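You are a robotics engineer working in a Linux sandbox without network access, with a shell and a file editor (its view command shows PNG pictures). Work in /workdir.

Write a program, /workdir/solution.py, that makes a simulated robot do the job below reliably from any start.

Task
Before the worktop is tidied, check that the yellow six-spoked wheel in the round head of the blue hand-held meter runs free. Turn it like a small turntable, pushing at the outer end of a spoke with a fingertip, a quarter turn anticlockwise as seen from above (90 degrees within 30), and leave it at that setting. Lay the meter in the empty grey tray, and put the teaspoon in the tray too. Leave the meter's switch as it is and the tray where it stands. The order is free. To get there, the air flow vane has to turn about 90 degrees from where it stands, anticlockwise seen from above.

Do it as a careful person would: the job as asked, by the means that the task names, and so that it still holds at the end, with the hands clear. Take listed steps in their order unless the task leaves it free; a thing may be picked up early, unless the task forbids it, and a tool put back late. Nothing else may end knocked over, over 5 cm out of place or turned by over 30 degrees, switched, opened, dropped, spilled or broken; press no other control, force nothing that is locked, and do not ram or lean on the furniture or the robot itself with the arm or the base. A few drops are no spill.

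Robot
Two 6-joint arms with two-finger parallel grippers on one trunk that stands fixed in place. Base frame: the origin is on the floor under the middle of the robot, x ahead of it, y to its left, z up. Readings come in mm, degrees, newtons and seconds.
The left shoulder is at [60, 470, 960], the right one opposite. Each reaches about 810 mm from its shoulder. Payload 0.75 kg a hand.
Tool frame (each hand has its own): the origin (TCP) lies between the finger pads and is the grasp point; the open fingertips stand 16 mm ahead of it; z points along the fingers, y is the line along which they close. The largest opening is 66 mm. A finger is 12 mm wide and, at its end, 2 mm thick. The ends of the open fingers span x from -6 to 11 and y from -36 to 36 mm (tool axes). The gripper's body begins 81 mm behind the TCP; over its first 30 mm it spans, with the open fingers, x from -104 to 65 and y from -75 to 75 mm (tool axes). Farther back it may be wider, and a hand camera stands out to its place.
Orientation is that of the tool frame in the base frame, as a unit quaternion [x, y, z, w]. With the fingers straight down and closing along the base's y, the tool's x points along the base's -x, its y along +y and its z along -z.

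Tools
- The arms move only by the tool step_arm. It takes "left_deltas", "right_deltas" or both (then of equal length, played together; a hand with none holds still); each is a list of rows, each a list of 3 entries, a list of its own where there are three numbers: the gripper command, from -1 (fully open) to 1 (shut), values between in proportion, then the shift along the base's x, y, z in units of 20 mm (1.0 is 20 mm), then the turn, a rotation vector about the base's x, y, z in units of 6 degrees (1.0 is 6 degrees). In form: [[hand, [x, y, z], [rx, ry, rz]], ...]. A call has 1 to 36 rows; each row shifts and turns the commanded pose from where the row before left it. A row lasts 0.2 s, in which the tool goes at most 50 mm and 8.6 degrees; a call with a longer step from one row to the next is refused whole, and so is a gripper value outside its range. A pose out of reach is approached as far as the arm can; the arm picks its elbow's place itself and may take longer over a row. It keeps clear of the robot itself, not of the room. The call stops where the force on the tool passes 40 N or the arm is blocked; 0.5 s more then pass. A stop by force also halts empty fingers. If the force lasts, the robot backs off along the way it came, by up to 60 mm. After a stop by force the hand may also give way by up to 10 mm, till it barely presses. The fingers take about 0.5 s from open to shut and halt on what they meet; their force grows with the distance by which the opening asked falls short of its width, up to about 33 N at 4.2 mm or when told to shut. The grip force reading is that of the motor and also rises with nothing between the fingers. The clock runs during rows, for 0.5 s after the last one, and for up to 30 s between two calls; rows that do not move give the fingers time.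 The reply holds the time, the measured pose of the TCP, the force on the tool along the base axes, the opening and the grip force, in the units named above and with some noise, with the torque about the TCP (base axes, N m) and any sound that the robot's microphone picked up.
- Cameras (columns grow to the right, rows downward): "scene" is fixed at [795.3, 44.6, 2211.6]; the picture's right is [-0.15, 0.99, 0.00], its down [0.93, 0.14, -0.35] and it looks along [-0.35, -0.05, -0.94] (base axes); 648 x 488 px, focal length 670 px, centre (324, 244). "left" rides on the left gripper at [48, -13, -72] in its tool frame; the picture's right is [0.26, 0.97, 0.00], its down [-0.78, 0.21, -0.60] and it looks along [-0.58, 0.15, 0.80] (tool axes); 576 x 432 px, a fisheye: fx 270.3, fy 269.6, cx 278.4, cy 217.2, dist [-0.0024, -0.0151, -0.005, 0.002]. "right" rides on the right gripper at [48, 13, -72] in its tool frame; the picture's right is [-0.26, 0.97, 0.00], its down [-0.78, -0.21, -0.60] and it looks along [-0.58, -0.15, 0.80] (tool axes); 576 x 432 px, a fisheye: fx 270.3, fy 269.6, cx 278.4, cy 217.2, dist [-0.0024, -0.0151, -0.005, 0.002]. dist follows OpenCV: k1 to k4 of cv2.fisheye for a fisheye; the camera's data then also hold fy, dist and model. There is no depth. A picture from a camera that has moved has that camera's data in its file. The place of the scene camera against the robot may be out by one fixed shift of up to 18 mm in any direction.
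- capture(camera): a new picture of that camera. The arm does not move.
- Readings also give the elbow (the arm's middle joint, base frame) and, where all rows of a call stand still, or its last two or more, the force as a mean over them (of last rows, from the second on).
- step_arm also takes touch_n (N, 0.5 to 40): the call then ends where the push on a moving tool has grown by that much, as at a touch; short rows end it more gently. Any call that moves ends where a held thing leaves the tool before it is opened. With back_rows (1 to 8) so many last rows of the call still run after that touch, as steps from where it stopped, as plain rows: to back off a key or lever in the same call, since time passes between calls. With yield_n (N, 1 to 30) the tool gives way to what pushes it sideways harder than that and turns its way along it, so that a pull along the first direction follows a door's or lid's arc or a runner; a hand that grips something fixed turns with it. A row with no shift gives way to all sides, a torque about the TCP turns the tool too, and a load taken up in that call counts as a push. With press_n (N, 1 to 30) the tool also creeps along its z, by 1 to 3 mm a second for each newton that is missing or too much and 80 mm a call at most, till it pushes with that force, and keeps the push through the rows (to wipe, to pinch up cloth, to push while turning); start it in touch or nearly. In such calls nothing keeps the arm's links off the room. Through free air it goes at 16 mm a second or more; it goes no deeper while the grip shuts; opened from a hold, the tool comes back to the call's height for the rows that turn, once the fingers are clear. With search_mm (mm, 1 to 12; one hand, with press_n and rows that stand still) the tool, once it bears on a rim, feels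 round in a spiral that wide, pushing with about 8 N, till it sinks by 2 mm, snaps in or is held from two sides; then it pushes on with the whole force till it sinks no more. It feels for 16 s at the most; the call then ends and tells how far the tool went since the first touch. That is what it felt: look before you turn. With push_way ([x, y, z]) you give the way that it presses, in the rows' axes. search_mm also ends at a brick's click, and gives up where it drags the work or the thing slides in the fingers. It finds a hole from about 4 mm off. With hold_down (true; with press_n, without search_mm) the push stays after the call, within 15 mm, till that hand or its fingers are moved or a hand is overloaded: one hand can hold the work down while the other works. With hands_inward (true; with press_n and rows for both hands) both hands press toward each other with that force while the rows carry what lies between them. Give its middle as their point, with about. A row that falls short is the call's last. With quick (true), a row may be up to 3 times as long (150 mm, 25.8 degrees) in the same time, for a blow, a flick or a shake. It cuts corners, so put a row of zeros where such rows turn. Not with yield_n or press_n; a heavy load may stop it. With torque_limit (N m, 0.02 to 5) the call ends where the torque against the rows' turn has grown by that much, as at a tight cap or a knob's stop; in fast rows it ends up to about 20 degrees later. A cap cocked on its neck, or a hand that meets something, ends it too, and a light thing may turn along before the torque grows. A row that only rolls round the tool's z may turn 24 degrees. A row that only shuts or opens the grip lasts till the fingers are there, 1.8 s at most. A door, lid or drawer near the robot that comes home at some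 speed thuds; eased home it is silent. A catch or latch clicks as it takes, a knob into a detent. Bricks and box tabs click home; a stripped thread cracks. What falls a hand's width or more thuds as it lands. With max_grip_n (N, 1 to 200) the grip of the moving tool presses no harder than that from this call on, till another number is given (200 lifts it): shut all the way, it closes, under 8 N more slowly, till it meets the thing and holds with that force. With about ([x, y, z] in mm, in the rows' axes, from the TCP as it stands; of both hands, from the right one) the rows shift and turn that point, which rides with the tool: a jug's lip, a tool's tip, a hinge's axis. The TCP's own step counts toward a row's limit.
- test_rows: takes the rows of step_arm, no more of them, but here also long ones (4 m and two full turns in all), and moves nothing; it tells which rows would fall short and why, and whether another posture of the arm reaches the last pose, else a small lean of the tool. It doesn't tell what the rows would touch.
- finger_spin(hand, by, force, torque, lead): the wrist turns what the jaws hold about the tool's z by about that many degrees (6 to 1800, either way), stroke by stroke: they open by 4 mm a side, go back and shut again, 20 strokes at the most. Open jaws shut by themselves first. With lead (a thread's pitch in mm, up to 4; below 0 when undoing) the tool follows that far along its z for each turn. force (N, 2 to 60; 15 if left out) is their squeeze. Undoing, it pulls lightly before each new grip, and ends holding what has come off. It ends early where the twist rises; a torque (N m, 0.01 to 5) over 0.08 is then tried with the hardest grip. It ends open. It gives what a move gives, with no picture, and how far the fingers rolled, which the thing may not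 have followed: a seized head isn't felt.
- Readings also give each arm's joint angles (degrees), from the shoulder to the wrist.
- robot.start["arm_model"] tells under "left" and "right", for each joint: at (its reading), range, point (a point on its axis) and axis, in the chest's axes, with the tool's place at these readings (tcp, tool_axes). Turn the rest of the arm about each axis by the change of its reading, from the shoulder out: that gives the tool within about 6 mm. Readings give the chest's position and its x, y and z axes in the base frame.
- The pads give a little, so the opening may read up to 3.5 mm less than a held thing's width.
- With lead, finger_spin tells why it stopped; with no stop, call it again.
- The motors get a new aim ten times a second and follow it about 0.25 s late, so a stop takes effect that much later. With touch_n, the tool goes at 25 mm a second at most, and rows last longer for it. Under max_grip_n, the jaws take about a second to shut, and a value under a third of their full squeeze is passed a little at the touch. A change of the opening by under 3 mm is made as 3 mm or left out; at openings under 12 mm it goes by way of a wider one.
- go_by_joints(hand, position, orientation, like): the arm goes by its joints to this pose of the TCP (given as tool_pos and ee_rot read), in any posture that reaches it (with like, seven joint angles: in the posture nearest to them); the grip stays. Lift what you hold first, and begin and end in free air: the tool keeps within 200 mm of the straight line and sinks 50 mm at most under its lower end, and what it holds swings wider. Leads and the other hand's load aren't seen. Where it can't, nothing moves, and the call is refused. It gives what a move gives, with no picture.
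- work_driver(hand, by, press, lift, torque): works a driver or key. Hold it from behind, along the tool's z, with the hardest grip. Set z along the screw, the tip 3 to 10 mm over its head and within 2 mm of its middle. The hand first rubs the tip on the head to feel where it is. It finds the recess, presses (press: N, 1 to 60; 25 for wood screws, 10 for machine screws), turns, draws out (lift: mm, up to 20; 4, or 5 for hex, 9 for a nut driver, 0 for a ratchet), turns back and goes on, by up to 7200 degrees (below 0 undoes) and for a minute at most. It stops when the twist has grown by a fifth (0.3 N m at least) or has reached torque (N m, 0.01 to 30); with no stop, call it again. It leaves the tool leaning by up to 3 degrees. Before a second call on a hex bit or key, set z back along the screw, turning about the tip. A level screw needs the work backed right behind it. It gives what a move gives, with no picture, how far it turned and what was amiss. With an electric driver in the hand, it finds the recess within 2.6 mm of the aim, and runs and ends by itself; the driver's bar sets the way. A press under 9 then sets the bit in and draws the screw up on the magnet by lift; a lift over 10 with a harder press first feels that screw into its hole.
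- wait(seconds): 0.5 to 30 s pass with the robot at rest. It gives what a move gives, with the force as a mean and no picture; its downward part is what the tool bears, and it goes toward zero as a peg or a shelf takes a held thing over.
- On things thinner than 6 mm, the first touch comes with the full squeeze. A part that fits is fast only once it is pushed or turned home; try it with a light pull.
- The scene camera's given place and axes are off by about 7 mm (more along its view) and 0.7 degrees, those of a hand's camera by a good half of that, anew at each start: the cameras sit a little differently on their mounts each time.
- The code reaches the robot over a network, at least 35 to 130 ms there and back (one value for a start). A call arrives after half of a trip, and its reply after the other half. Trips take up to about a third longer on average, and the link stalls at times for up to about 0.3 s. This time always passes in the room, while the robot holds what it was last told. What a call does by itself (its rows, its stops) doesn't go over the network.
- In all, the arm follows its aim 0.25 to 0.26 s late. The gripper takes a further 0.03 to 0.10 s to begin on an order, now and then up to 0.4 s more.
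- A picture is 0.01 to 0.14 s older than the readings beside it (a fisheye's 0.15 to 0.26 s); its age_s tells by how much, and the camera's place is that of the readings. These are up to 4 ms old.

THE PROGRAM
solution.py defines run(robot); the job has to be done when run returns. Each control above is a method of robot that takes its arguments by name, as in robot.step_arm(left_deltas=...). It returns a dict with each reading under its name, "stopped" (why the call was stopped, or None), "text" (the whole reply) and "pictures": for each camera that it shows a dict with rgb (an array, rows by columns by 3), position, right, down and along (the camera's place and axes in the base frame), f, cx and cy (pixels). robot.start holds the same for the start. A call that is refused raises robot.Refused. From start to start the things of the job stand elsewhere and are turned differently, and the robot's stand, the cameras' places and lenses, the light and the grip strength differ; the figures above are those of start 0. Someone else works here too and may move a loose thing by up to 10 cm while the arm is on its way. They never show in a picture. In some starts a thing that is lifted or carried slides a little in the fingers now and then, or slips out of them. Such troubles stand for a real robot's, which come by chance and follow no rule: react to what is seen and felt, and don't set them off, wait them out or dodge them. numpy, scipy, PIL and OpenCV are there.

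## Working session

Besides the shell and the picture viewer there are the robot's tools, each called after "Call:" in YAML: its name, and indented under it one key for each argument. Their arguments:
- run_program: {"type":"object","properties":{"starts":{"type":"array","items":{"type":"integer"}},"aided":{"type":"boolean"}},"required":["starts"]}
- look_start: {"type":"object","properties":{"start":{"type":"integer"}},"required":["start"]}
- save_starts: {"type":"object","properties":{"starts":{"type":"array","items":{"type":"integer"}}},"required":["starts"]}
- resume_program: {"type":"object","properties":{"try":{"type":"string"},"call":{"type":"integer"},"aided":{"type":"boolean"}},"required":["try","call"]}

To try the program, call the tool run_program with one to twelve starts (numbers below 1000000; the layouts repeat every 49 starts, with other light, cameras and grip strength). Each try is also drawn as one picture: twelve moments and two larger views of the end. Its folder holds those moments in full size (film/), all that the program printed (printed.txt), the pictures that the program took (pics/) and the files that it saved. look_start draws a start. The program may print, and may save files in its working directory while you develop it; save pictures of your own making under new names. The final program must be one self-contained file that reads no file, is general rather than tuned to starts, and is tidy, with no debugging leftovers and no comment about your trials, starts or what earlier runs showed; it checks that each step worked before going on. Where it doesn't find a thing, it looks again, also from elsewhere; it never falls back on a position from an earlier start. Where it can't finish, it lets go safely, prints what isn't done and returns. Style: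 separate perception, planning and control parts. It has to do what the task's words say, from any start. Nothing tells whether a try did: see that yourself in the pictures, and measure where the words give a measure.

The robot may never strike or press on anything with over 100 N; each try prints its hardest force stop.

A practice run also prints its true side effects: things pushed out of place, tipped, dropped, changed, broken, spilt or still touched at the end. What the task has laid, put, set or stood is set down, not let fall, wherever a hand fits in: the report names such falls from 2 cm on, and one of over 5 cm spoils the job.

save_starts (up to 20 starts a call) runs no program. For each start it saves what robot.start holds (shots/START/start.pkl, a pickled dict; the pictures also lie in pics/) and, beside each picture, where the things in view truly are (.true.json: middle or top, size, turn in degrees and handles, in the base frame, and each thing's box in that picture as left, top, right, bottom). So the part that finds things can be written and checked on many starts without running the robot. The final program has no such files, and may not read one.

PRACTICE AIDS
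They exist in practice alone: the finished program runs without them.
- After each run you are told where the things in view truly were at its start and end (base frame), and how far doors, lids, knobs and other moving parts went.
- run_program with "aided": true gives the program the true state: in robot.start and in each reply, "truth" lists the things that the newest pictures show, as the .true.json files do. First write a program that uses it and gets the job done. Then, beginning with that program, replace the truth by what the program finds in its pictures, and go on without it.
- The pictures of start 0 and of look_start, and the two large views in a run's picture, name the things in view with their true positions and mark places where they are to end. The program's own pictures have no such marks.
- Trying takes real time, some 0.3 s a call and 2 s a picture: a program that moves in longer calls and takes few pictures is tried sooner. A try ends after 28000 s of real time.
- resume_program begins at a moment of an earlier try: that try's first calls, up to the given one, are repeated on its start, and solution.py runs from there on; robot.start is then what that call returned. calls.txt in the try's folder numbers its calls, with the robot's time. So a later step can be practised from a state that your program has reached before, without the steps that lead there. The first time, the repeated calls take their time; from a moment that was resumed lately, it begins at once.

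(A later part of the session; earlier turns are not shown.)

```bash
cd /workdir && cat src/c_meter.py src/d_world.py
```

```text
DISPLAY, SPOKES, RING_INSIDE, RING_OUTSIDE = range(4)


def meter_outline(wheel):
    outline = Outline()
    (x0, x1), half, z = DISPLAY_X, DISPLAY_HALF_WIDTH, BODY[4] + 0.3
    for x, sign in ((x0, -1), (x1, 1)):
        outline.add_line([x, -half, z], [x, half, z], [sign, 0, 0], DISPLAY, 12)
        outline.add_line([x0, sign * half, z], [x1, sign * half, z], [0, sign, 0], DISPLAY, 8)
    for angle in wheel + np.arange(0, 360, SPOKE_PITCH):
        along, across = heading(angle), heading(angle + 90)
        end, half = HUB + SPOKE_LENGTH * along, SPOKE_HALF_WIDTH * across
        for sign in (1, -1):
            outline.add_line(HUB + 8.5 * along + sign * half, end + sign * half, sign * across, SPOKES, 5)
        outline.add_line(end - 0.8 * half, end + 0.8 * half, along, SPOKES, 3)
    angles = np.arange(0, 360, 7.5)
    middle = np.r_[HUB[:2], RING_TOP]
    outline.add(middle + RING_INNER * heading(angles), heading(angles + 90), -heading(angles), RING_INSIDE)
    outline.add(middle + RING_OUTER * heading(angles), heading(angles + 90), heading(angles), RING_OUTSIDE)
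    return outline


class MeterFit:
    """The meter's pose and its wheel's angle (known up to a spoke pitch), fitted to the edges near
    a guess. spread is how far off the guess may be in shift, tilt and yaw."""

    def __init__(self, view, guess, spread):
        self.view = view
        red, green, blue = view.rgb.transpose(2, 0, 1)
        self.channels = [red, (red + green) / 2 - 0.5 * blue, blue, blue - red]
        shift, tilt, yaw = spread
        start, wheel = self.search(guess, shift)
        first = float(np.clip(3 * view.scale(apply(start, HUB)), 3, 7))

        def model(change):
            return meter_outline(wheel + change[6]), nudged(start, change, HUB)

        change, found = fit_outline(view, self.channels, model, self.showing, [shift] * 3 + [tilt, tilt, yaw, 8],
                                    (first, first, 4, 3, 2, 2), 8)
        outline, self.pose = model(change)
        self.wheel = wheel + change[6]
        self.found = np.bincount(outline.channel[found], minlength=4)
        self.share = found.sum() / max(self.showing(outline, self.pose).sum(), 1)
        self.wheel_seen = self.share > 0.55 and self.found[SPOKES] >= 14
        self.body_seen = self.share > 0.55 and self.found[DISPLAY] >= 14

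    def showing(self, outline, frame):
        """Which outline points are hidden neither by the meter itself nor by the fingers."""
        points = outline.points
        rays = apply(inverse(frame), self.view.camera[:3, 3]) - points

        def crossing(z):
            return points + rays * ((z - points[:, 2]) / rays[:, 2])[:, None]

        under_rim = np.linalg.norm(crossing(RING_TOP)[:, :2] - HUB[:2], axis=1) > RING_INNER - 0.8
        above = crossing(BODY[4])
        under_body = (above[:, 0] < BODY[1]) & (np.abs(above[:, 1]) < BODY[3])
        wall_shows = (rays * outline.outward).sum(1) > 0.05 * rays[:, 2]
        hidden = ((outline.channel == SPOKES) & under_rim) | ((outline.channel != DISPLAY) & under_body)
        hidden |= (outline.channel == RING_OUTSIDE) & (wall_shows | (points[:, 0] < HUB[0] - 15))
        return ~hidden & self.view.sees(apply(frame, points))

    def search(self, guess, shift):
        """The best shift of the guess and the best angle of the wheel."""
        steps = np.linspace(-1.5 * shift, 1.5 * shift, 11)
        frames = guess @ pose(grid(steps, steps, [-shift, 0, shift]))
        best = (-np.inf, guess, 0.0)
        for angle in np.arange(0, SPOKE_PITCH, 7.5):
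            outline = meter_outline(angle)
            showing = self.showing(outline, guess)
            if showing.any():
                scores = edge_scores(self.view, self.channels, outline, frames, showing, 40)
                if scores.max() > best[0]:
                    best = (scores.max(), frames[scores.argmax()], angle)
        return best[1:]


class TrayFit:
    """The tray's pose, fitted to the edges near a guess."""

    def __init__(self, view, guess):
        self.view = view
        greyness = 100 * cv2.GaussianBlur(np.clip(view.tint, -0.15, 0.5), (0, 0), 0.8)
        darkness = -30 * np.log(view.shade + 0.1)
        self.channels = [greyness, darkness, greyness + darkness]
        fits = [self.fit(guess @ pose(shift)) for shift in grid((0, -12, 12), (0, -12, 12), [3])]
        self.share, self.pose, self.found = self.fit(max(fits, key=lambda fit: fit[0])[1])
        self.seen = self.share > 0.5 and self.found[::2].max() >= 5 and self.found[1::2].max() >= 5

    def fit(self, start):
        """The share of the visible outline that lies on edges, the pose, and the points found on each side."""
        outline, sides = Outline(), []
        for index, (ends, outward, facing) in enumerate(tray_sides(apply(inverse(start), self.view.camera[:3, 3]))):
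            for height, channel in ((0, 0), (1, 1)) if facing else ((1, 2),):
                outline.add_line(*(ends * [1, 1, height]), outward, channel, 24)
                sides += [index] * 24

        def showing(_, frame):
            return self.view.sees(apply(frame, outline.points))

        change, found = fit_outline(self.view, self.channels, lambda values: (outline, nudged(start, values)),
                                    showing, [6, 6, 5, 2, 2, 3], (12, 8, 5, 3, 2), 5)
        fitted = nudged(start, change)
        return found.sum() / (showing(outline, fitted).sum() + 5), fitted, np.bincount(np.array(sides)[found], minlength=4)


Sighting = namedtuple("Sighting", "pose spoke")


def search_for(shape, view, avoid=(), around=None, tray=None):
    """Look for a thing all over the worktop, or round a pose, which may be in a tray.
    Returns its pose, or None."""
    spacing = 10 if shape is TRAY else 5
    spots = grid(np.arange(*WORK_X, spacing), np.arange(*WORK_Y, spacing), [WORKTOP_Z])
    if around is not None:
        spots = spots[np.linalg.norm(spots - around[:3, 3], axis=1) < 170]
    if shape is SPOON:
        pattern = spoon_pattern(view, spots[view.scale(spots).argmax()], tray)
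    else:
        pattern = meter_pattern(view) if shape is METER else tray_pattern(view, around)
    frame, likeness = pattern.search(spots, avoid)
    return flat_pose(*frame[:2, 3], yaw_of(frame)) if likeness > LEAST_LIKENESS[shape] else None


def measure(shape, view, guess, spread, tray=None):
    """A thing's pose in a hand camera's picture near a guess and, for the meter, the angle of a
    spoke. spread is how far off the guess may be in shift, tilt and yaw. None if it is not there."""
    shift, tilt, yaw = spread
    if shape is SPOON:
        pattern = spoon_pattern(view, guess[:3, 3], tray)
        frame, likeness = pattern.refine(guess, [shift, shift, 0, 0, 0, yaw])
        return Sighting(frame, None) if likeness > 0.7 * LEAST_LIKENESS[shape] else None
    if shift > 8:
        pattern = meter_pattern(view, 0.5) if shape is METER else tray_pattern(view, guess)
        guess, _ = pattern.refine(guess, [shift, shift, 12, tilt, tilt, yaw])
        spread = (4, 3, 2)
    if shape is TRAY:
        fit = TrayFit(view, guess)
        return Sighting(fit.pose, None) if fit.seen else None
    fit = MeterFit(view, guess, spread)
    return Sighting(fit.pose, fit.wheel if fit.wheel_seen else None) if fit.wheel_seen or fit.body_seen else None


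class Wheel:
    """How far the wheel has turned. Its spokes are alike, so it is followed in small steps."""

    def __init__(self):
        self.first, self.turned = None, 0.0

    def note(self, spoke, expected=0.0):
        if self.first is None:
            self.first = spoke
        self.turned += expected + wrap(spoke - self.spoke - expected, SPOKE_PITCH)

    @property
    def spoke(self):
        return self.first + self.turned

    @property
    def lacking(self):
        return WHEEL_TURN - self.turned


class World:
    """Where the things are, and what else stands on the worktop."""

    CELL, CORNER, CELLS = 5.0, np.array([100.0, -800.0]), (170, 320)

    def __init__(self):
        self.poses = {}
        self.room = self.footing = np.zeros(self.CELLS)

    def update(self, shape, frame):
        """Note a thing's pose. What lies in the tray keeps its place in it."""
        if shape is TRAY:
            change = frame @ inverse(self.poses[TRAY])
            self.poses.update({other: change @ self.poses[other] for other in (METER, SPOON) if self.in_tray(other)})
        self.poses[shape] = frame

    def map_worktop(self, view):
        """Measure for each cell how far off other things are (room), and bare wood ends (footing)."""
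        cells = np.insert(self.CORNER + self.CELL * np.indices(self.CELLS).transpose(1, 2, 0), 2, WORKTOP_Z, 2)
        in_picture = view.sees(cells)
        for shape, frame in self.poses.items():
            view.hide_thing(shape, frame)
        covered = ndimage.binary_dilation(in_picture & ~view.sees(cells), iterations=2)
        wooden = in_picture & (view.at(view.woodiness, cells) > 0.5)
        bare = wooden & (view.at(view.shade, cells) > 0.6)
        wide = ndimage.binary_opening(bare, iterations=2)
        patches, _ = ndimage.label(wide | covered)
        largest = wide & (patches == 1 + np.bincount(patches[wide], minlength=2)[1:].argmax())
        worktop = np.zeros(self.CELLS, np.uint8)
        if largest.any():
            cv2.fillConvexPoly(worktop, cv2.convexHull(cv2.findNonZero(largest.astype(np.uint8))), 1)
        worktop = ndimage.binary_erosion(worktop, iterations=2)
        self.room = self.CELL * ndimage.distance_transform_edt(~ndimage.binary_opening(worktop & ~wooden & ~covered))
        self.footing = self.CELL * ndimage.distance_transform_edt(worktop & ~ndimage.binary_opening(~bare & ~covered))

    def at(self, layer, points):
        cells = np.clip((points[..., :2] - self.CORNER) / self.CELL + 0.5, 0, np.array(self.CELLS) - 1).astype(int)
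        return layer[cells[..., 0], cells[..., 1]]

    def obstacles(self, without):
        return [(box, frame) for shape, frame in self.poses.items() if shape is not without for box in shape.boxes]

    def clutter_gap(self, points):
        """How far points are beside the unknown things, and how far above them."""
        return np.maximum(self.at(self.room, points) - CLUTTER_MARGIN, 0), points[..., 2] - WORKTOP_Z - CLUTTER_HEIGHT

    def over_tray(self, points):
        return (np.abs(apply(inverse(self.poses[TRAY]), points)[..., :2]) < TRAY_OUTSIDE).all(-1)

    def tray_under(self, shape):
        """The tray's pose if a thing's middle is over it, else None."""
        return self.poses[TRAY] if shape is not TRAY and self.over_tray(self.poses[shape][:3, 3]) else None

    def in_tray(self, shape):
        """Whether a thing is within the tray's rim. The spoon's ends are not measured well enough to count."""
        points = footprint(shape) * (0.7 if shape is SPOON else 1)
        return {shape, TRAY} <= set(self.poses) and self.over_tray(apply(self.poses[shape], points)).all()
```

```bash
cd /workdir && cat src/e_kin.py src/f_plan.py src/g_arm.py
```

```text
# ======================================================================================
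# Planning
# ======================================================================================

class Kinematics:
    """One arm's six moving joints, from the model that the robot gives.

    forward() and solve() deal in poses as the motors read them, all else in true poses. Between the
    two lie a turn about the TCP (skew) and a difference in height (sag), which the camera shows.
    """

    def __init__(self, start, side):
        model = start["arm_model"][side]
        chest = pose(start["chest position"], np.array(start["chest axes"]).T)
        self.moving = [i for i, (low, high) in enumerate(model["range"]) if high > low]
        self.rest = np.array(model["at"])[self.moving]
        self.limits = np.array(model["range"])[self.moving]
        self.points = apply(chest, model["point"])[self.moving]
        self.axes = unit(np.array(model["axis"])[self.moving] @ chest[:3, :3].T)
        self.tool = chest @ pose(model["tcp"], Rotation.from_matrix(np.array(model["tool_axes"]).T).as_matrix())
        self.shoulder, elbow, _, wrist = self.points[1:5]
        self.hand_length = np.linalg.norm(self.tool[:3, 3] - wrist)
        self.upper_arm, self.forearm = np.linalg.norm(elbow - self.shoulder), np.linalg.norm(wrist - elbow)
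        self.arm_length = self.upper_arm + self.forearm
        self.skew, self.sag = np.eye(3), np.zeros(3)

    def as_true(self, reading):
        return pose(reading[:3, 3] + self.sag, self.skew @ reading[:3, :3])

    def as_read(self, tool):
        return pose(tool[:3, 3] - self.sag, self.skew.T @ tool[:3, :3])

    def forward(self, joints):
        """The tool's pose, and how it shifts and turns for a degree of each joint."""
        chain, axes, points = np.eye(4), [], []
        for axis, point, rotation in zip(self.axes, self.points, turn(self.axes * (joints - self.rest)[:, None])):
            axes.append(chain[:3, :3] @ axis)
            points.append(apply(chain, point))
            chain = chain @ pose(point - rotation @ point, rotation)
        tool = chain @ self.tool
        return tool, np.c_[np.radians(np.cross(axes, tool[:3, 3] - np.array(points))), axes].T

    def solve(self, target, joints):
        """Joint angles for a tool pose, near the given ones."""
        joints = np.array(joints, float)
        for _ in range(40):
            tool, slopes = self.forward(joints)
            error = np.r_[target[:3, 3] - tool[:3, 3], turn_between(tool, target)]
            step = np.linalg.solve(slopes.T @ slopes + 1e-4 * np.eye(6), slopes.T @ error)
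            joints += step * min(1, 20 / max(np.abs(step).max(), 1e-9))
            if np.abs(step).max() < 1e-3:
                break
        return joints

    def wrist(self, tools):
        """Where the wrist is, seen from the shoulder."""
        return tools[..., :3, 3] - self.sag - self.hand_length * tools[..., :3, 2] @ self.skew - self.shoulder

    def slack(self, tools):
        """How far the arm is from being stretched straight at these tool poses."""
        return self.arm_length - np.linalg.norm(self.wrist(tools), axis=-1)

    def bend(self, tools):
        """The angle between the forearm and the hand at these tool poses."""
        wrist = self.wrist(tools)
        span = np.linalg.norm(wrist, axis=-1, keepdims=True)
        cosine = np.minimum((self.forearm ** 2 + span ** 2 - self.upper_arm ** 2) / (2 * self.forearm * span), 1)
        rise = np.arcsin(wrist[..., 2:] / span) - np.arccos(cosine)
        forearm = np.cos(rise) * unit(wrist * [1, 1, 0]) + np.sin(rise) * [0, 0, 1]
        return np.degrees(np.arccos(np.clip((forearm * (tools[..., :3, 2] @ self.skew)).sum(-1), -1, 1)))

    def roll(self, tools):
        """Nearly the last joint's angle at these tool poses: 0 with the camera toward the shoulder."""
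        back = self.wrist(tools) * [-1, -1, 0]
        return np.degrees(np.arctan2((back * tools[..., :3, 1]).sum(-1), (back * tools[..., :3, 0]).sum(-1)))

    def turned_for_slack(self, tools, axes, limit):
        """The poses, turned about axes through the TCP as far as it takes to reach them well, up to a limit."""
        gain = np.radians(self.hand_length) * (unit(self.wrist(tools)) * np.cross(axes, tools[..., :3, 2])).sum(-1)
        angles = np.clip(np.maximum(GOOD_SLACK - self.slack(tools), 0) * gain / (gain ** 2 + 0.5), -limit, limit)
        rotations = turn((axes * angles[..., None]).reshape(-1, 3)).reshape(axes.shape + (3,))
        return pose(tools[..., :3, 3], rotations @ tools[..., :3, :3])

    def leaned(self, tools, limit):
        """The poses, leaned toward a finger where that helps to reach them."""
        return self.turned_for_slack(tools, unit(np.cross(tools[..., :3, 1], (0, 0, 1))), limit)

    def tipped(self, tools):
        """The poses, tipped toward the shoulder where that helps to reach them."""
        return self.turned_for_slack(tools, unit(np.cross(self.wrist(tools), (0, 0, 1))), HOVER_TIP)

    def within_reach(self, tool):
        """The pose itself or, if that is out of reach, one tipped and then drawn toward the shoulder."""
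        outward = unit(self.wrist(tool) * [1, 1, 0])
        tip = max(np.clip((LEAST_SLACK - self.slack(tool)) / 3, 0, 6), self.bend(tool) - MOST_BEND)
        tool = pose(tool[:3, 3], turn(tip * np.cross(outward, (0, 0, 1))) @ tool[:3, :3])
        wrist = self.wrist(tool)
        excess = np.hypot(*wrist[:2]) - np.sqrt((self.arm_length - LEAST_SLACK) ** 2 - wrist[2] ** 2)
        return pose(-max(excess, 0) * outward) @ tool

    def path(self, start, end, step):
        """Tool poses on the straight line between two, turning the way round that the last joint allows."""
        paths = []
        for spin in wrap(yaw_of(end) - yaw_of(start)) + np.array([0, -360, 360]):
            spun = turn([0, 0, spin]) @ start[:3, :3]
            lean = turn_between(pose(rotation=spun), end)
            count = np.ceil(max(distance(start, end) / step, (abs(spin) + np.linalg.norm(lean)) / 7, 1))
            shares = np.linspace(0, 1, int(count) + 1)[:, None]
            paths.append(pose(start[:3, 3] + shares * (end[:3, 3] - start[:3, 3]),
                              turn((shares - 1) * [0, 0, spin]) @ turn(shares * lean) @ spun))
        return next((path[1:] for path in paths if np.abs(np.diff(self.roll(path))).max() < 180), paths[0][1:])

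    def lookout(self, point, height):
        """A tool pose from which the hand's camera sees a point on the worktop."""
        back = (self.shoulder - point) * [1, 1, 0]
        for away in range(0, 400, 10):
            tool = pose(np.r_[point[:2], WORKTOP_Z + height] + away * unit(back),
                        hand_down(np.degrees(np.arctan2(back[1], back[0])), min(away / 12, 20)))
            if self.slack(tool) > GOOD_SLACK:
                break
        return tool


def hand_down(yaw, pitch=0.0):
    """Tool axes with the fingers down and the camera on the side that yaw points to; pitch leans
    the hand toward that side."""
    return turn(np.multiply.outer(yaw, [0, 0, 1])) @ turn(np.multiply.outer(pitch, [0, 1, 0])) @ np.diag([1.0, -1, -1])


def finger_points(opening, signs=(1, -1)):
    return np.concatenate([finger_corners(height, opening, sign) for height in range(0, 61, 10) for sign in signs])


def hand_points():
    return np.r_[border(-104, 65, -75, 75, [-81], 25), border(35, 65, -35, 35, [-59], 18)]


def gaps(points, obstacles):
    """For each box, how far the points are beside it and how far above it."""
    for (x0, x1, y0, y1, top), frame in obstacles:
        x, y, z = np.moveaxis(apply(inverse(frame), points), -1, 0)
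        yield np.hypot(x - np.clip(x, x0, x1), y - np.clip(y, y0, y1)), z - top


def clearance(found_gaps):
    """The least distance within each set of points."""
    return reduce(np.minimum, (np.hypot(beside, np.maximum(above, 0)).min(-1) for beside, above in found_gaps), np.inf)


def ease(world, kinematics, tools, hovers, fingers, obstacles):
    """How well an arm can come down to these tool poses from the ones above them, from 0 to 1."""
    slack = np.minimum(kinematics.slack(tools), kinematics.slack(hovers))
    scores = np.sqrt(ramp(slack, LEAST_SLACK, GOOD_SLACK) * ramp(np.abs(kinematics.roll(tools)), 160, 145)
                     * ramp(kinematics.bend(hovers), MOST_BEND, MOST_BEND - 4))
    possible = scores > 0
    hand, fingers = apply(tools[possible], hand_points()), apply(tools[possible], fingers)
    scores[possible] *= (ramp(clearance(gaps(fingers, obstacles)), 0, 9) * ramp(clearance(gaps(hand, obstacles)), 2, 13)
                         * (0.3 + 0.7 * ramp(clearance([world.clutter_gap(hand)]), 0, 12)))
    return scores


class Stroke(namedtuple("Stroke", "side finger pitch start end")):
    """A push round the wheel between two angles of the meter's frame. One finger goes inside the
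    ring with its pad outward, leaning so that a corner of its tip drops between two spokes."""

    def tip(self, opening):
        return np.array([np.interp(self.pitch, (-1, 1), TIP_X), -self.finger * (opening / 2 - TIP_INSET), TIP_Z])

    def tool(self, angle, height, opening=PUSH_OPENING):
        """The tool's pose in the meter's frame, with the tip at a height above the spokes."""
        axes = hand_down(angle + 90 * self.finger, self.pitch)
        return pose(HUB + PUSH_RADIUS * heading(angle) + [0, 0, height] - axes @ self.tip(opening), axes)


def plan_stroke(world, kinematics, spoke, wanted):
    """The best stroke for turning the wheel by about this much, given the angle of a spoke."""
    meter, way = world.poses[METER], np.sign(wanted)
    obstacles = world.obstacles(METER) + [(BODY, meter), (SWITCH, meter)]
    leans = {22: 1.0, 15: 0.8, 0: 0.4, -15: 0.2, -25: 0.2}
    sweeps = np.linspace(0, wanted + 8 * way, 12)
    best = (0, None)
    for side, finger, lean, gap in itertools.product(kinematics, (-1, 1), leans, range(6)):
        start = wrap(spoke + SPOKE_PITCH * (gap + 0.5) + 5 * way * np.sign(lean))
        stroke = Stroke(side, finger, finger * way * lean, start, start)
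        tools = meter @ stroke.tool(start + sweeps, 0)
        scores = ease(world, kinematics[side], tools, raised(tools, 30), finger_points(PUSH_OPENING, [finger]), obstacles)
        scores = leans[lean] * np.minimum.accumulate(scores) * np.linspace(0, 1, len(sweeps)) ** 1.5
        scores[np.abs(sweeps) < 20] = 0
        if scores.max() > best[0]:
            best = scores.max(), stroke._replace(end=start + sweeps[scores.argmax()])
    if best[1] is None:
        raise Trouble("no fingertip can get at the wheel")
    return best[1]


def grasps(shape):
    """Tool poses in a thing's frame for holding it, and how good a hold each gives."""
    grip = GRIPS[shape]
    along, flip, pitch = grid(grip.along, (0, 180), (0, 12, -12, 20, -20, 27, -27, 34)).T
    axes = hand_down(flip, pitch)
    tips = apply(pose(rotation=axes), finger_corners(0, 0, 1))
    tools = pose(np.c_[along - tips[..., 0].mean(1), 0 * along, grip.tip_height - tips[..., 2].min(1)], axes)
    above_it = clearance(gaps(apply(tools, hand_points()), [(box, np.eye(4)) for box in shape.boxes]))
    return tools, ramp(above_it, 3, 12) * (1 - (pitch / 90) ** 2) * (1 - np.abs(along - grip.along[0]) / 150)


def tray_places(world, shape):
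    """Poses for a thing on the tray's floor, and how good each is."""
    xs = (0, 20, -20) if shape is SPOON else (0, 4, -4)
    x, y, flip, yaw = grid(xs, np.arange(-54, 55, 6), (0, 180), (0, 8, -8, 16, -16, 24, -24)).T
    places = world.poses[TRAY] @ flat_pose(x, y, flip + yaw, TRAY_FLOOR)
    outline = apply(places, footprint(shape))
    merit = (world.over_tray(outline).all(1) * ramp(clearance(gaps(outline, world.obstacles(shape))), 4, 14)
             * (1 - np.abs(yaw) / 200) * (1 - np.abs(x) / 200))
    return places[merit > 0], merit[merit > 0]


def worktop_places(world, shape):
    """Free poses for a thing on the worktop, and how good each is."""
    places = flat_pose(*grid(np.arange(280, 600, 25), np.arange(-400, 401, 25), np.arange(0, 360, 20)).T)
    outline = apply(places, footprint(shape))
    merit = (~world.over_tray(outline).any(1) * ramp(clearance(gaps(outline, world.obstacles(shape))), 12, 25)
             * ramp(world.at(world.room, outline).min(1), 35, 55) * ramp(world.at(world.footing, outline).min(1), 0, 15))
    return places[merit > 0], merit[merit > 0]


def ease_of_holding(world, kinematics, shape, tools, handling):
    """ease() for taking or letting go of a thing with the tool at these poses; leaning counts against it."""
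    leaned = kinematics.leaned(tools, handling.lean)
    hovers = kinematics.tipped(raised(leaned, CARRY_HEIGHT))
    return (ease(world, kinematics, leaned, hovers, finger_points(handling.opening), world.obstacles(shape))
            * (1 - 0.4 * np.abs(leaned[..., 2, 1]) / np.sin(np.radians(handling.lean))))


def room_for_spoon(world, kinematics, meter_places):
    """How well the spoon can go into the tray beside the meter at each of these places."""
    tray_only = copy.copy(world)
    tray_only.poses = {TRAY: world.poses[TRAY]}
    (places, merit), (holds, hold_merit) = tray_places(tray_only, SPOON), grasps(SPOON)
    release, rooms = GRIPS[SPOON].release, []
    for arm in kinematics.values():
        scores = merit[:, None] * hold_merit * ease_of_holding(tray_only, arm, SPOON, places[:, None] @ holds, release)
        best, usable = scores.max(1), scores.any(1)
        tools = arm.leaned(places @ holds[scores.argmax(1)], release.lean)
        points = np.concatenate([apply(places, footprint(SPOON)), apply(tools, finger_points(release.opening))], 1)
        if SPOON in world.poses and arm.slack(world.poses[SPOON] @ holds).max() < GOOD_SLACK:
            best *= 0.4
        rooms.append([(best[usable] * ramp(clearance(gaps(points[usable], [(box, place) for box in METER.boxes])), 3, 13))
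                      .max(initial=0) for place in meter_places])
    return np.max(rooms, 0)


def goal_places(world, kinematics, shape):
    places, merit = tray_places(world, shape)
    if shape is METER and not world.in_tray(SPOON):
        merit = merit * (0.01 + room_for_spoon(world, kinematics, places))
    return places, merit


Carry = namedtuple("Carry", "score side hold place")


def plan_carry(world, kinematics, shape, goals, failed=(), stops_made=0):
    """The best way to take a thing to one of the goals, or else to a place on the worktop from
    which a second carry gets it there. The holds of failed carries count for less."""
    holds, hold_merit = grasps(shape)
    grip = GRIPS[shape]

    def eases(places, handling, merit=np.ones(1)):
        return np.array([merit[:, None] * ease_of_holding(world, arm, shape, places[:, None] @ holds, handling)
                         for arm in kinematics.values()])

    def best(scores, places):
        side, place, hold = np.unravel_index(scores.argmax(), scores.shape)
        return Carry(scores.max(), list(kinematics)[side], holds[hold], places[place])

    if not len(goals[0]):
        raise Trouble("there is no room for the %s" % shape.name)
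    pick = eases(world.poses[shape][None], grip.take) * hold_merit
    for carry in failed:
        pick[list(kinematics).index(carry.side), :, np.isclose(holds, carry.hold)[:, :3, :3].all((1, 2))] *= 0.6
    put = eases(goals[0], grip.release, goals[1])
    carry = best(pick * put, goals[0])
    if carry.score < min(0.15 * 0.2 ** stops_made, 0.5 * (put * hold_merit).max()):
        stops, merit = worktop_places(world, shape)
        if len(stops):
            between = eases(stops, grip.take, merit)
            onward = (between * hold_merit * put.max(1, keepdims=True)).max((0, 2))
            carry = max(carry, best(0.5 * pick * between * onward[:, None], stops), key=lambda option: option.score)
    if carry.score <= 0:
        raise Trouble("no arm can take the %s there" % shape.name)
    return carry


def best_goal(world, kinematics, shape, hold, goals, near):
    """The best of the goals near a pose for a thing that is held in this way."""
    places, merit = goals
    away = distance(places, near) + np.abs(wrap(yaw_of(places) - yaw_of(near)))
    scores = merit * np.exp(-away / 120) * ease_of_holding(world, kinematics, shape, places @ hold, GRIPS[shape].release)
    if scores.max() <= 0:
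        raise Trouble("the %s cannot be laid down as it is held" % shape.name)
    return places[scores.argmax()]


def carry_path(world, kinematics, shape, hold, start, end):
    """Tool poses that take a held thing from one pose to another, just clear of what lies between."""
    tools = kinematics.path(start @ hold, end @ hold, 22)
    tools = kinematics.tipped(kinematics.leaned(tools, GRIPS[shape].release.lean))
    points = apply(tools, np.r_[apply(inverse(hold), footprint(shape)), hand_points()])
    lifts = np.max([np.where(beside < 15, CARRY_MARGIN - above, 0).max(1)
                    for beside, above in [*gaps(points, world.obstacles(shape)), world.clutter_gap(points)]], 0)
    lifts = ndimage.maximum_filter1d(np.maximum(lifts, 0), 3)
    return pose(np.outer(lifts, (0, 0, 1))) @ tools


# ======================================================================================
# Control
# ======================================================================================

class Arm:
    """One arm with its hand and camera.

    Friction lets each joint rest anywhere within a dead band round its command. The arm keeps
    track of where in that band each joint is (lag, from -1 to 1), and commands each move with the
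    band taken up.
    """

    STILL = 0.07
    ROW_SHIFT, ROW_TURN, ROW_TIME, MAX_ROWS = 20.0, 6.0, 0.2, 36

    def __init__(self, robot, side):
        self.robot, self.side = robot, side
        self.kinematics = Kinematics(robot.start, side)
        self.mount, self.mount_share = nominal_mount(side), 0.0
        self.lag, self.grip = np.zeros(6), -1.0
        self.read(robot.start)

    @property
    def tool(self):
        return self.kinematics.as_true(self.reading)

    def read(self, reply):
        name = self.side + "_"
        self.reading = pose(reply[name + "tool_pos"], Rotation.from_quat(reply[name + "ee_rot"]).as_matrix())
        rough = np.array(reply[name + "joint angles"])[self.kinematics.moving]
        self.joints = self.kinematics.solve(self.reading, rough)
        self.opening = reply[name + "finger_gap"]

    def play(self, commands, rests):
        """Send the steps between these joint commands as rows, and then some rows of rest."""
        poses, rows = [self.kinematics.forward(joints)[0] for joints in commands], []
        for before, after in zip(poses, poses[1:]):
            shift, rotation = after[:3, 3] - before[:3, 3], turn_between(before, after)
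            count = int(max(np.linalg.norm(shift) / 48, np.linalg.norm(rotation) / 8.4)) + 1
            rows += [[self.grip, list(shift / count / self.ROW_SHIFT), list(rotation / count / self.ROW_TURN)]] * count
        rows += [[self.grip, [0, 0, 0], [0, 0, 0]]] * rests
        for first in range(0, len(rows), self.MAX_ROWS):
            reply = self.robot.step_arm(**{self.side + "_deltas": rows[first:first + self.MAX_ROWS]})
            self.read(reply)
            if reply["stopped"]:
                self.lag = np.zeros(6)
                raise Trouble(reply["stopped"])

    def joints_for(self, tool, near):
        kinematics = self.kinematics
        return np.clip(kinematics.solve(kinematics.as_read(kinematics.within_reach(tool)), near), *kinematics.limits.T)

    def dead_band(self, tool):
        """Half the width of each joint's dead band, which depends on how far out the arm is."""
        reach = np.hypot(*self.kinematics.wrist(tool)[:2])
        shoulder, elbow = np.interp(reach, (200, 520), (0.7, 1.44)), np.interp(reach, (280, 490), (0.42, 0.15))
        return np.array([0.14, shoulder, elbow, 0.15, 0.18, 0.12])

    def follow(self, tools):
        """Move through these tool poses, one to a row. Errors grow along the way, so the end of a
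        long way outward is taken from new readings."""
        if len(tools) > 7 and self.kinematics.slack(tools[-1]) < 2 * GOOD_SLACK:
            self.pass_through(tools[:-3])
            tools = tools[-3:]
        self.pass_through(tools)

    def pass_through(self, tools):
        joints = goal = origin = self.joints
        band = self.dead_band(self.tool)
        commands, lag = [joints + self.lag * band], 0.7 * self.lag
        for tool in tools:
            goal, band = self.joints_for(tool, goal), self.dead_band(tool)
            moving = np.abs(goal - joints) > self.STILL
            taken_up = np.where(moving, np.sign(goal - joints), lag)
            origin, lag = np.where(taken_up != lag, joints, origin), taken_up
            if len(commands) == 1:
                commands.append(joints + lag * band)
            joints = np.where(moving, goal, joints)
            commands.append(joints + lag * band)
        self.play(commands, 1)
        under_way = (np.abs(lag) == 1) & ((self.joints - origin) * lag > 0.2)
        self.lag = np.where(under_way, lag, np.clip((commands[-1] - self.joints) / band, -1, 1))

    def move(self, target, speed=150.0):
        """Move the tool to a pose on a straight line."""
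        self.follow(self.kinematics.path(self.tool, target, speed * self.ROW_TIME))

    def lower(self, target, firmness=11.0):
        """Go down to a pose in short steps. Returns whether the hand stalled on something, that is, fell
        behind by more than firmness; the force readings hold too much friction to tell that."""
        pressed = 0.0
        while self.tool[2, 3] > target[2, 3] + 2.5:
            waypoint = self.kinematics.path(self.tool, target, np.clip(distance(self.tool, target) / 5, 6, 10))[0]
            self.move(waypoint, 30)
            pressed = max(pressed + self.tool[2, 3] - waypoint[2, 3] - 1, 0)
            if pressed > firmness:
                self.play([self.joints, self.joints_for(raised(self.tool, pressed - 1), self.joints)], 1)
                return True
        return False

    def rise(self, height):
        """Go straight up till the TCP is at least this high above the worktop."""
        lacking = WORKTOP_Z + height - self.tool[2, 3]
        if lacking > 3:
            self.move(raised(self.tool, lacking), 70)

    def park(self):
        sign = np.sign(self.kinematics.shoulder[1])
        target = pose(PARK * [1, sign, 1], hand_down(180 + 25 * sign))
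        if distance(self.tool, target) > 40:
            self.rise(FREE_HEIGHT)
            self.grip = -1.0
            self.move(target, 200)

    def set_opening(self, opening, rests=4):
        self.grip = float(np.clip(1 - 2 * opening / FULL_OPENING, -1, 1))
        self.play([], rests)

    def look(self):
        picture = self.robot.capture(camera=self.side)["pictures"][self.side]
        if self.opening > FULL_OPENING - 1 and self.mount_share < 0.97:
            mount, share = measure_mount(picture, self.side)
            if share > max(self.mount_share, 0.6):
                self.mount, self.mount_share = mount, share
        view = View(picture, self.tool @ self.mount)
        view.hide_fingers(self.tool, self.opening)
        return view

    def level(self, view, seen, height):
        """Correct the readings, and the view, by a thing that lies level at a known height.
        Returns its corrected pose."""
        in_hand = inverse(self.tool) @ seen
        self.kinematics.skew = turn(np.degrees(np.cross(seen[:3, 2], (0, 0, 1)))) @ self.kinematics.skew
        self.kinematics.sag[2] += height - (self.tool @ in_hand)[2, 3]
        view.camera = self.tool @ self.mount
        return self.tool @ in_hand
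```

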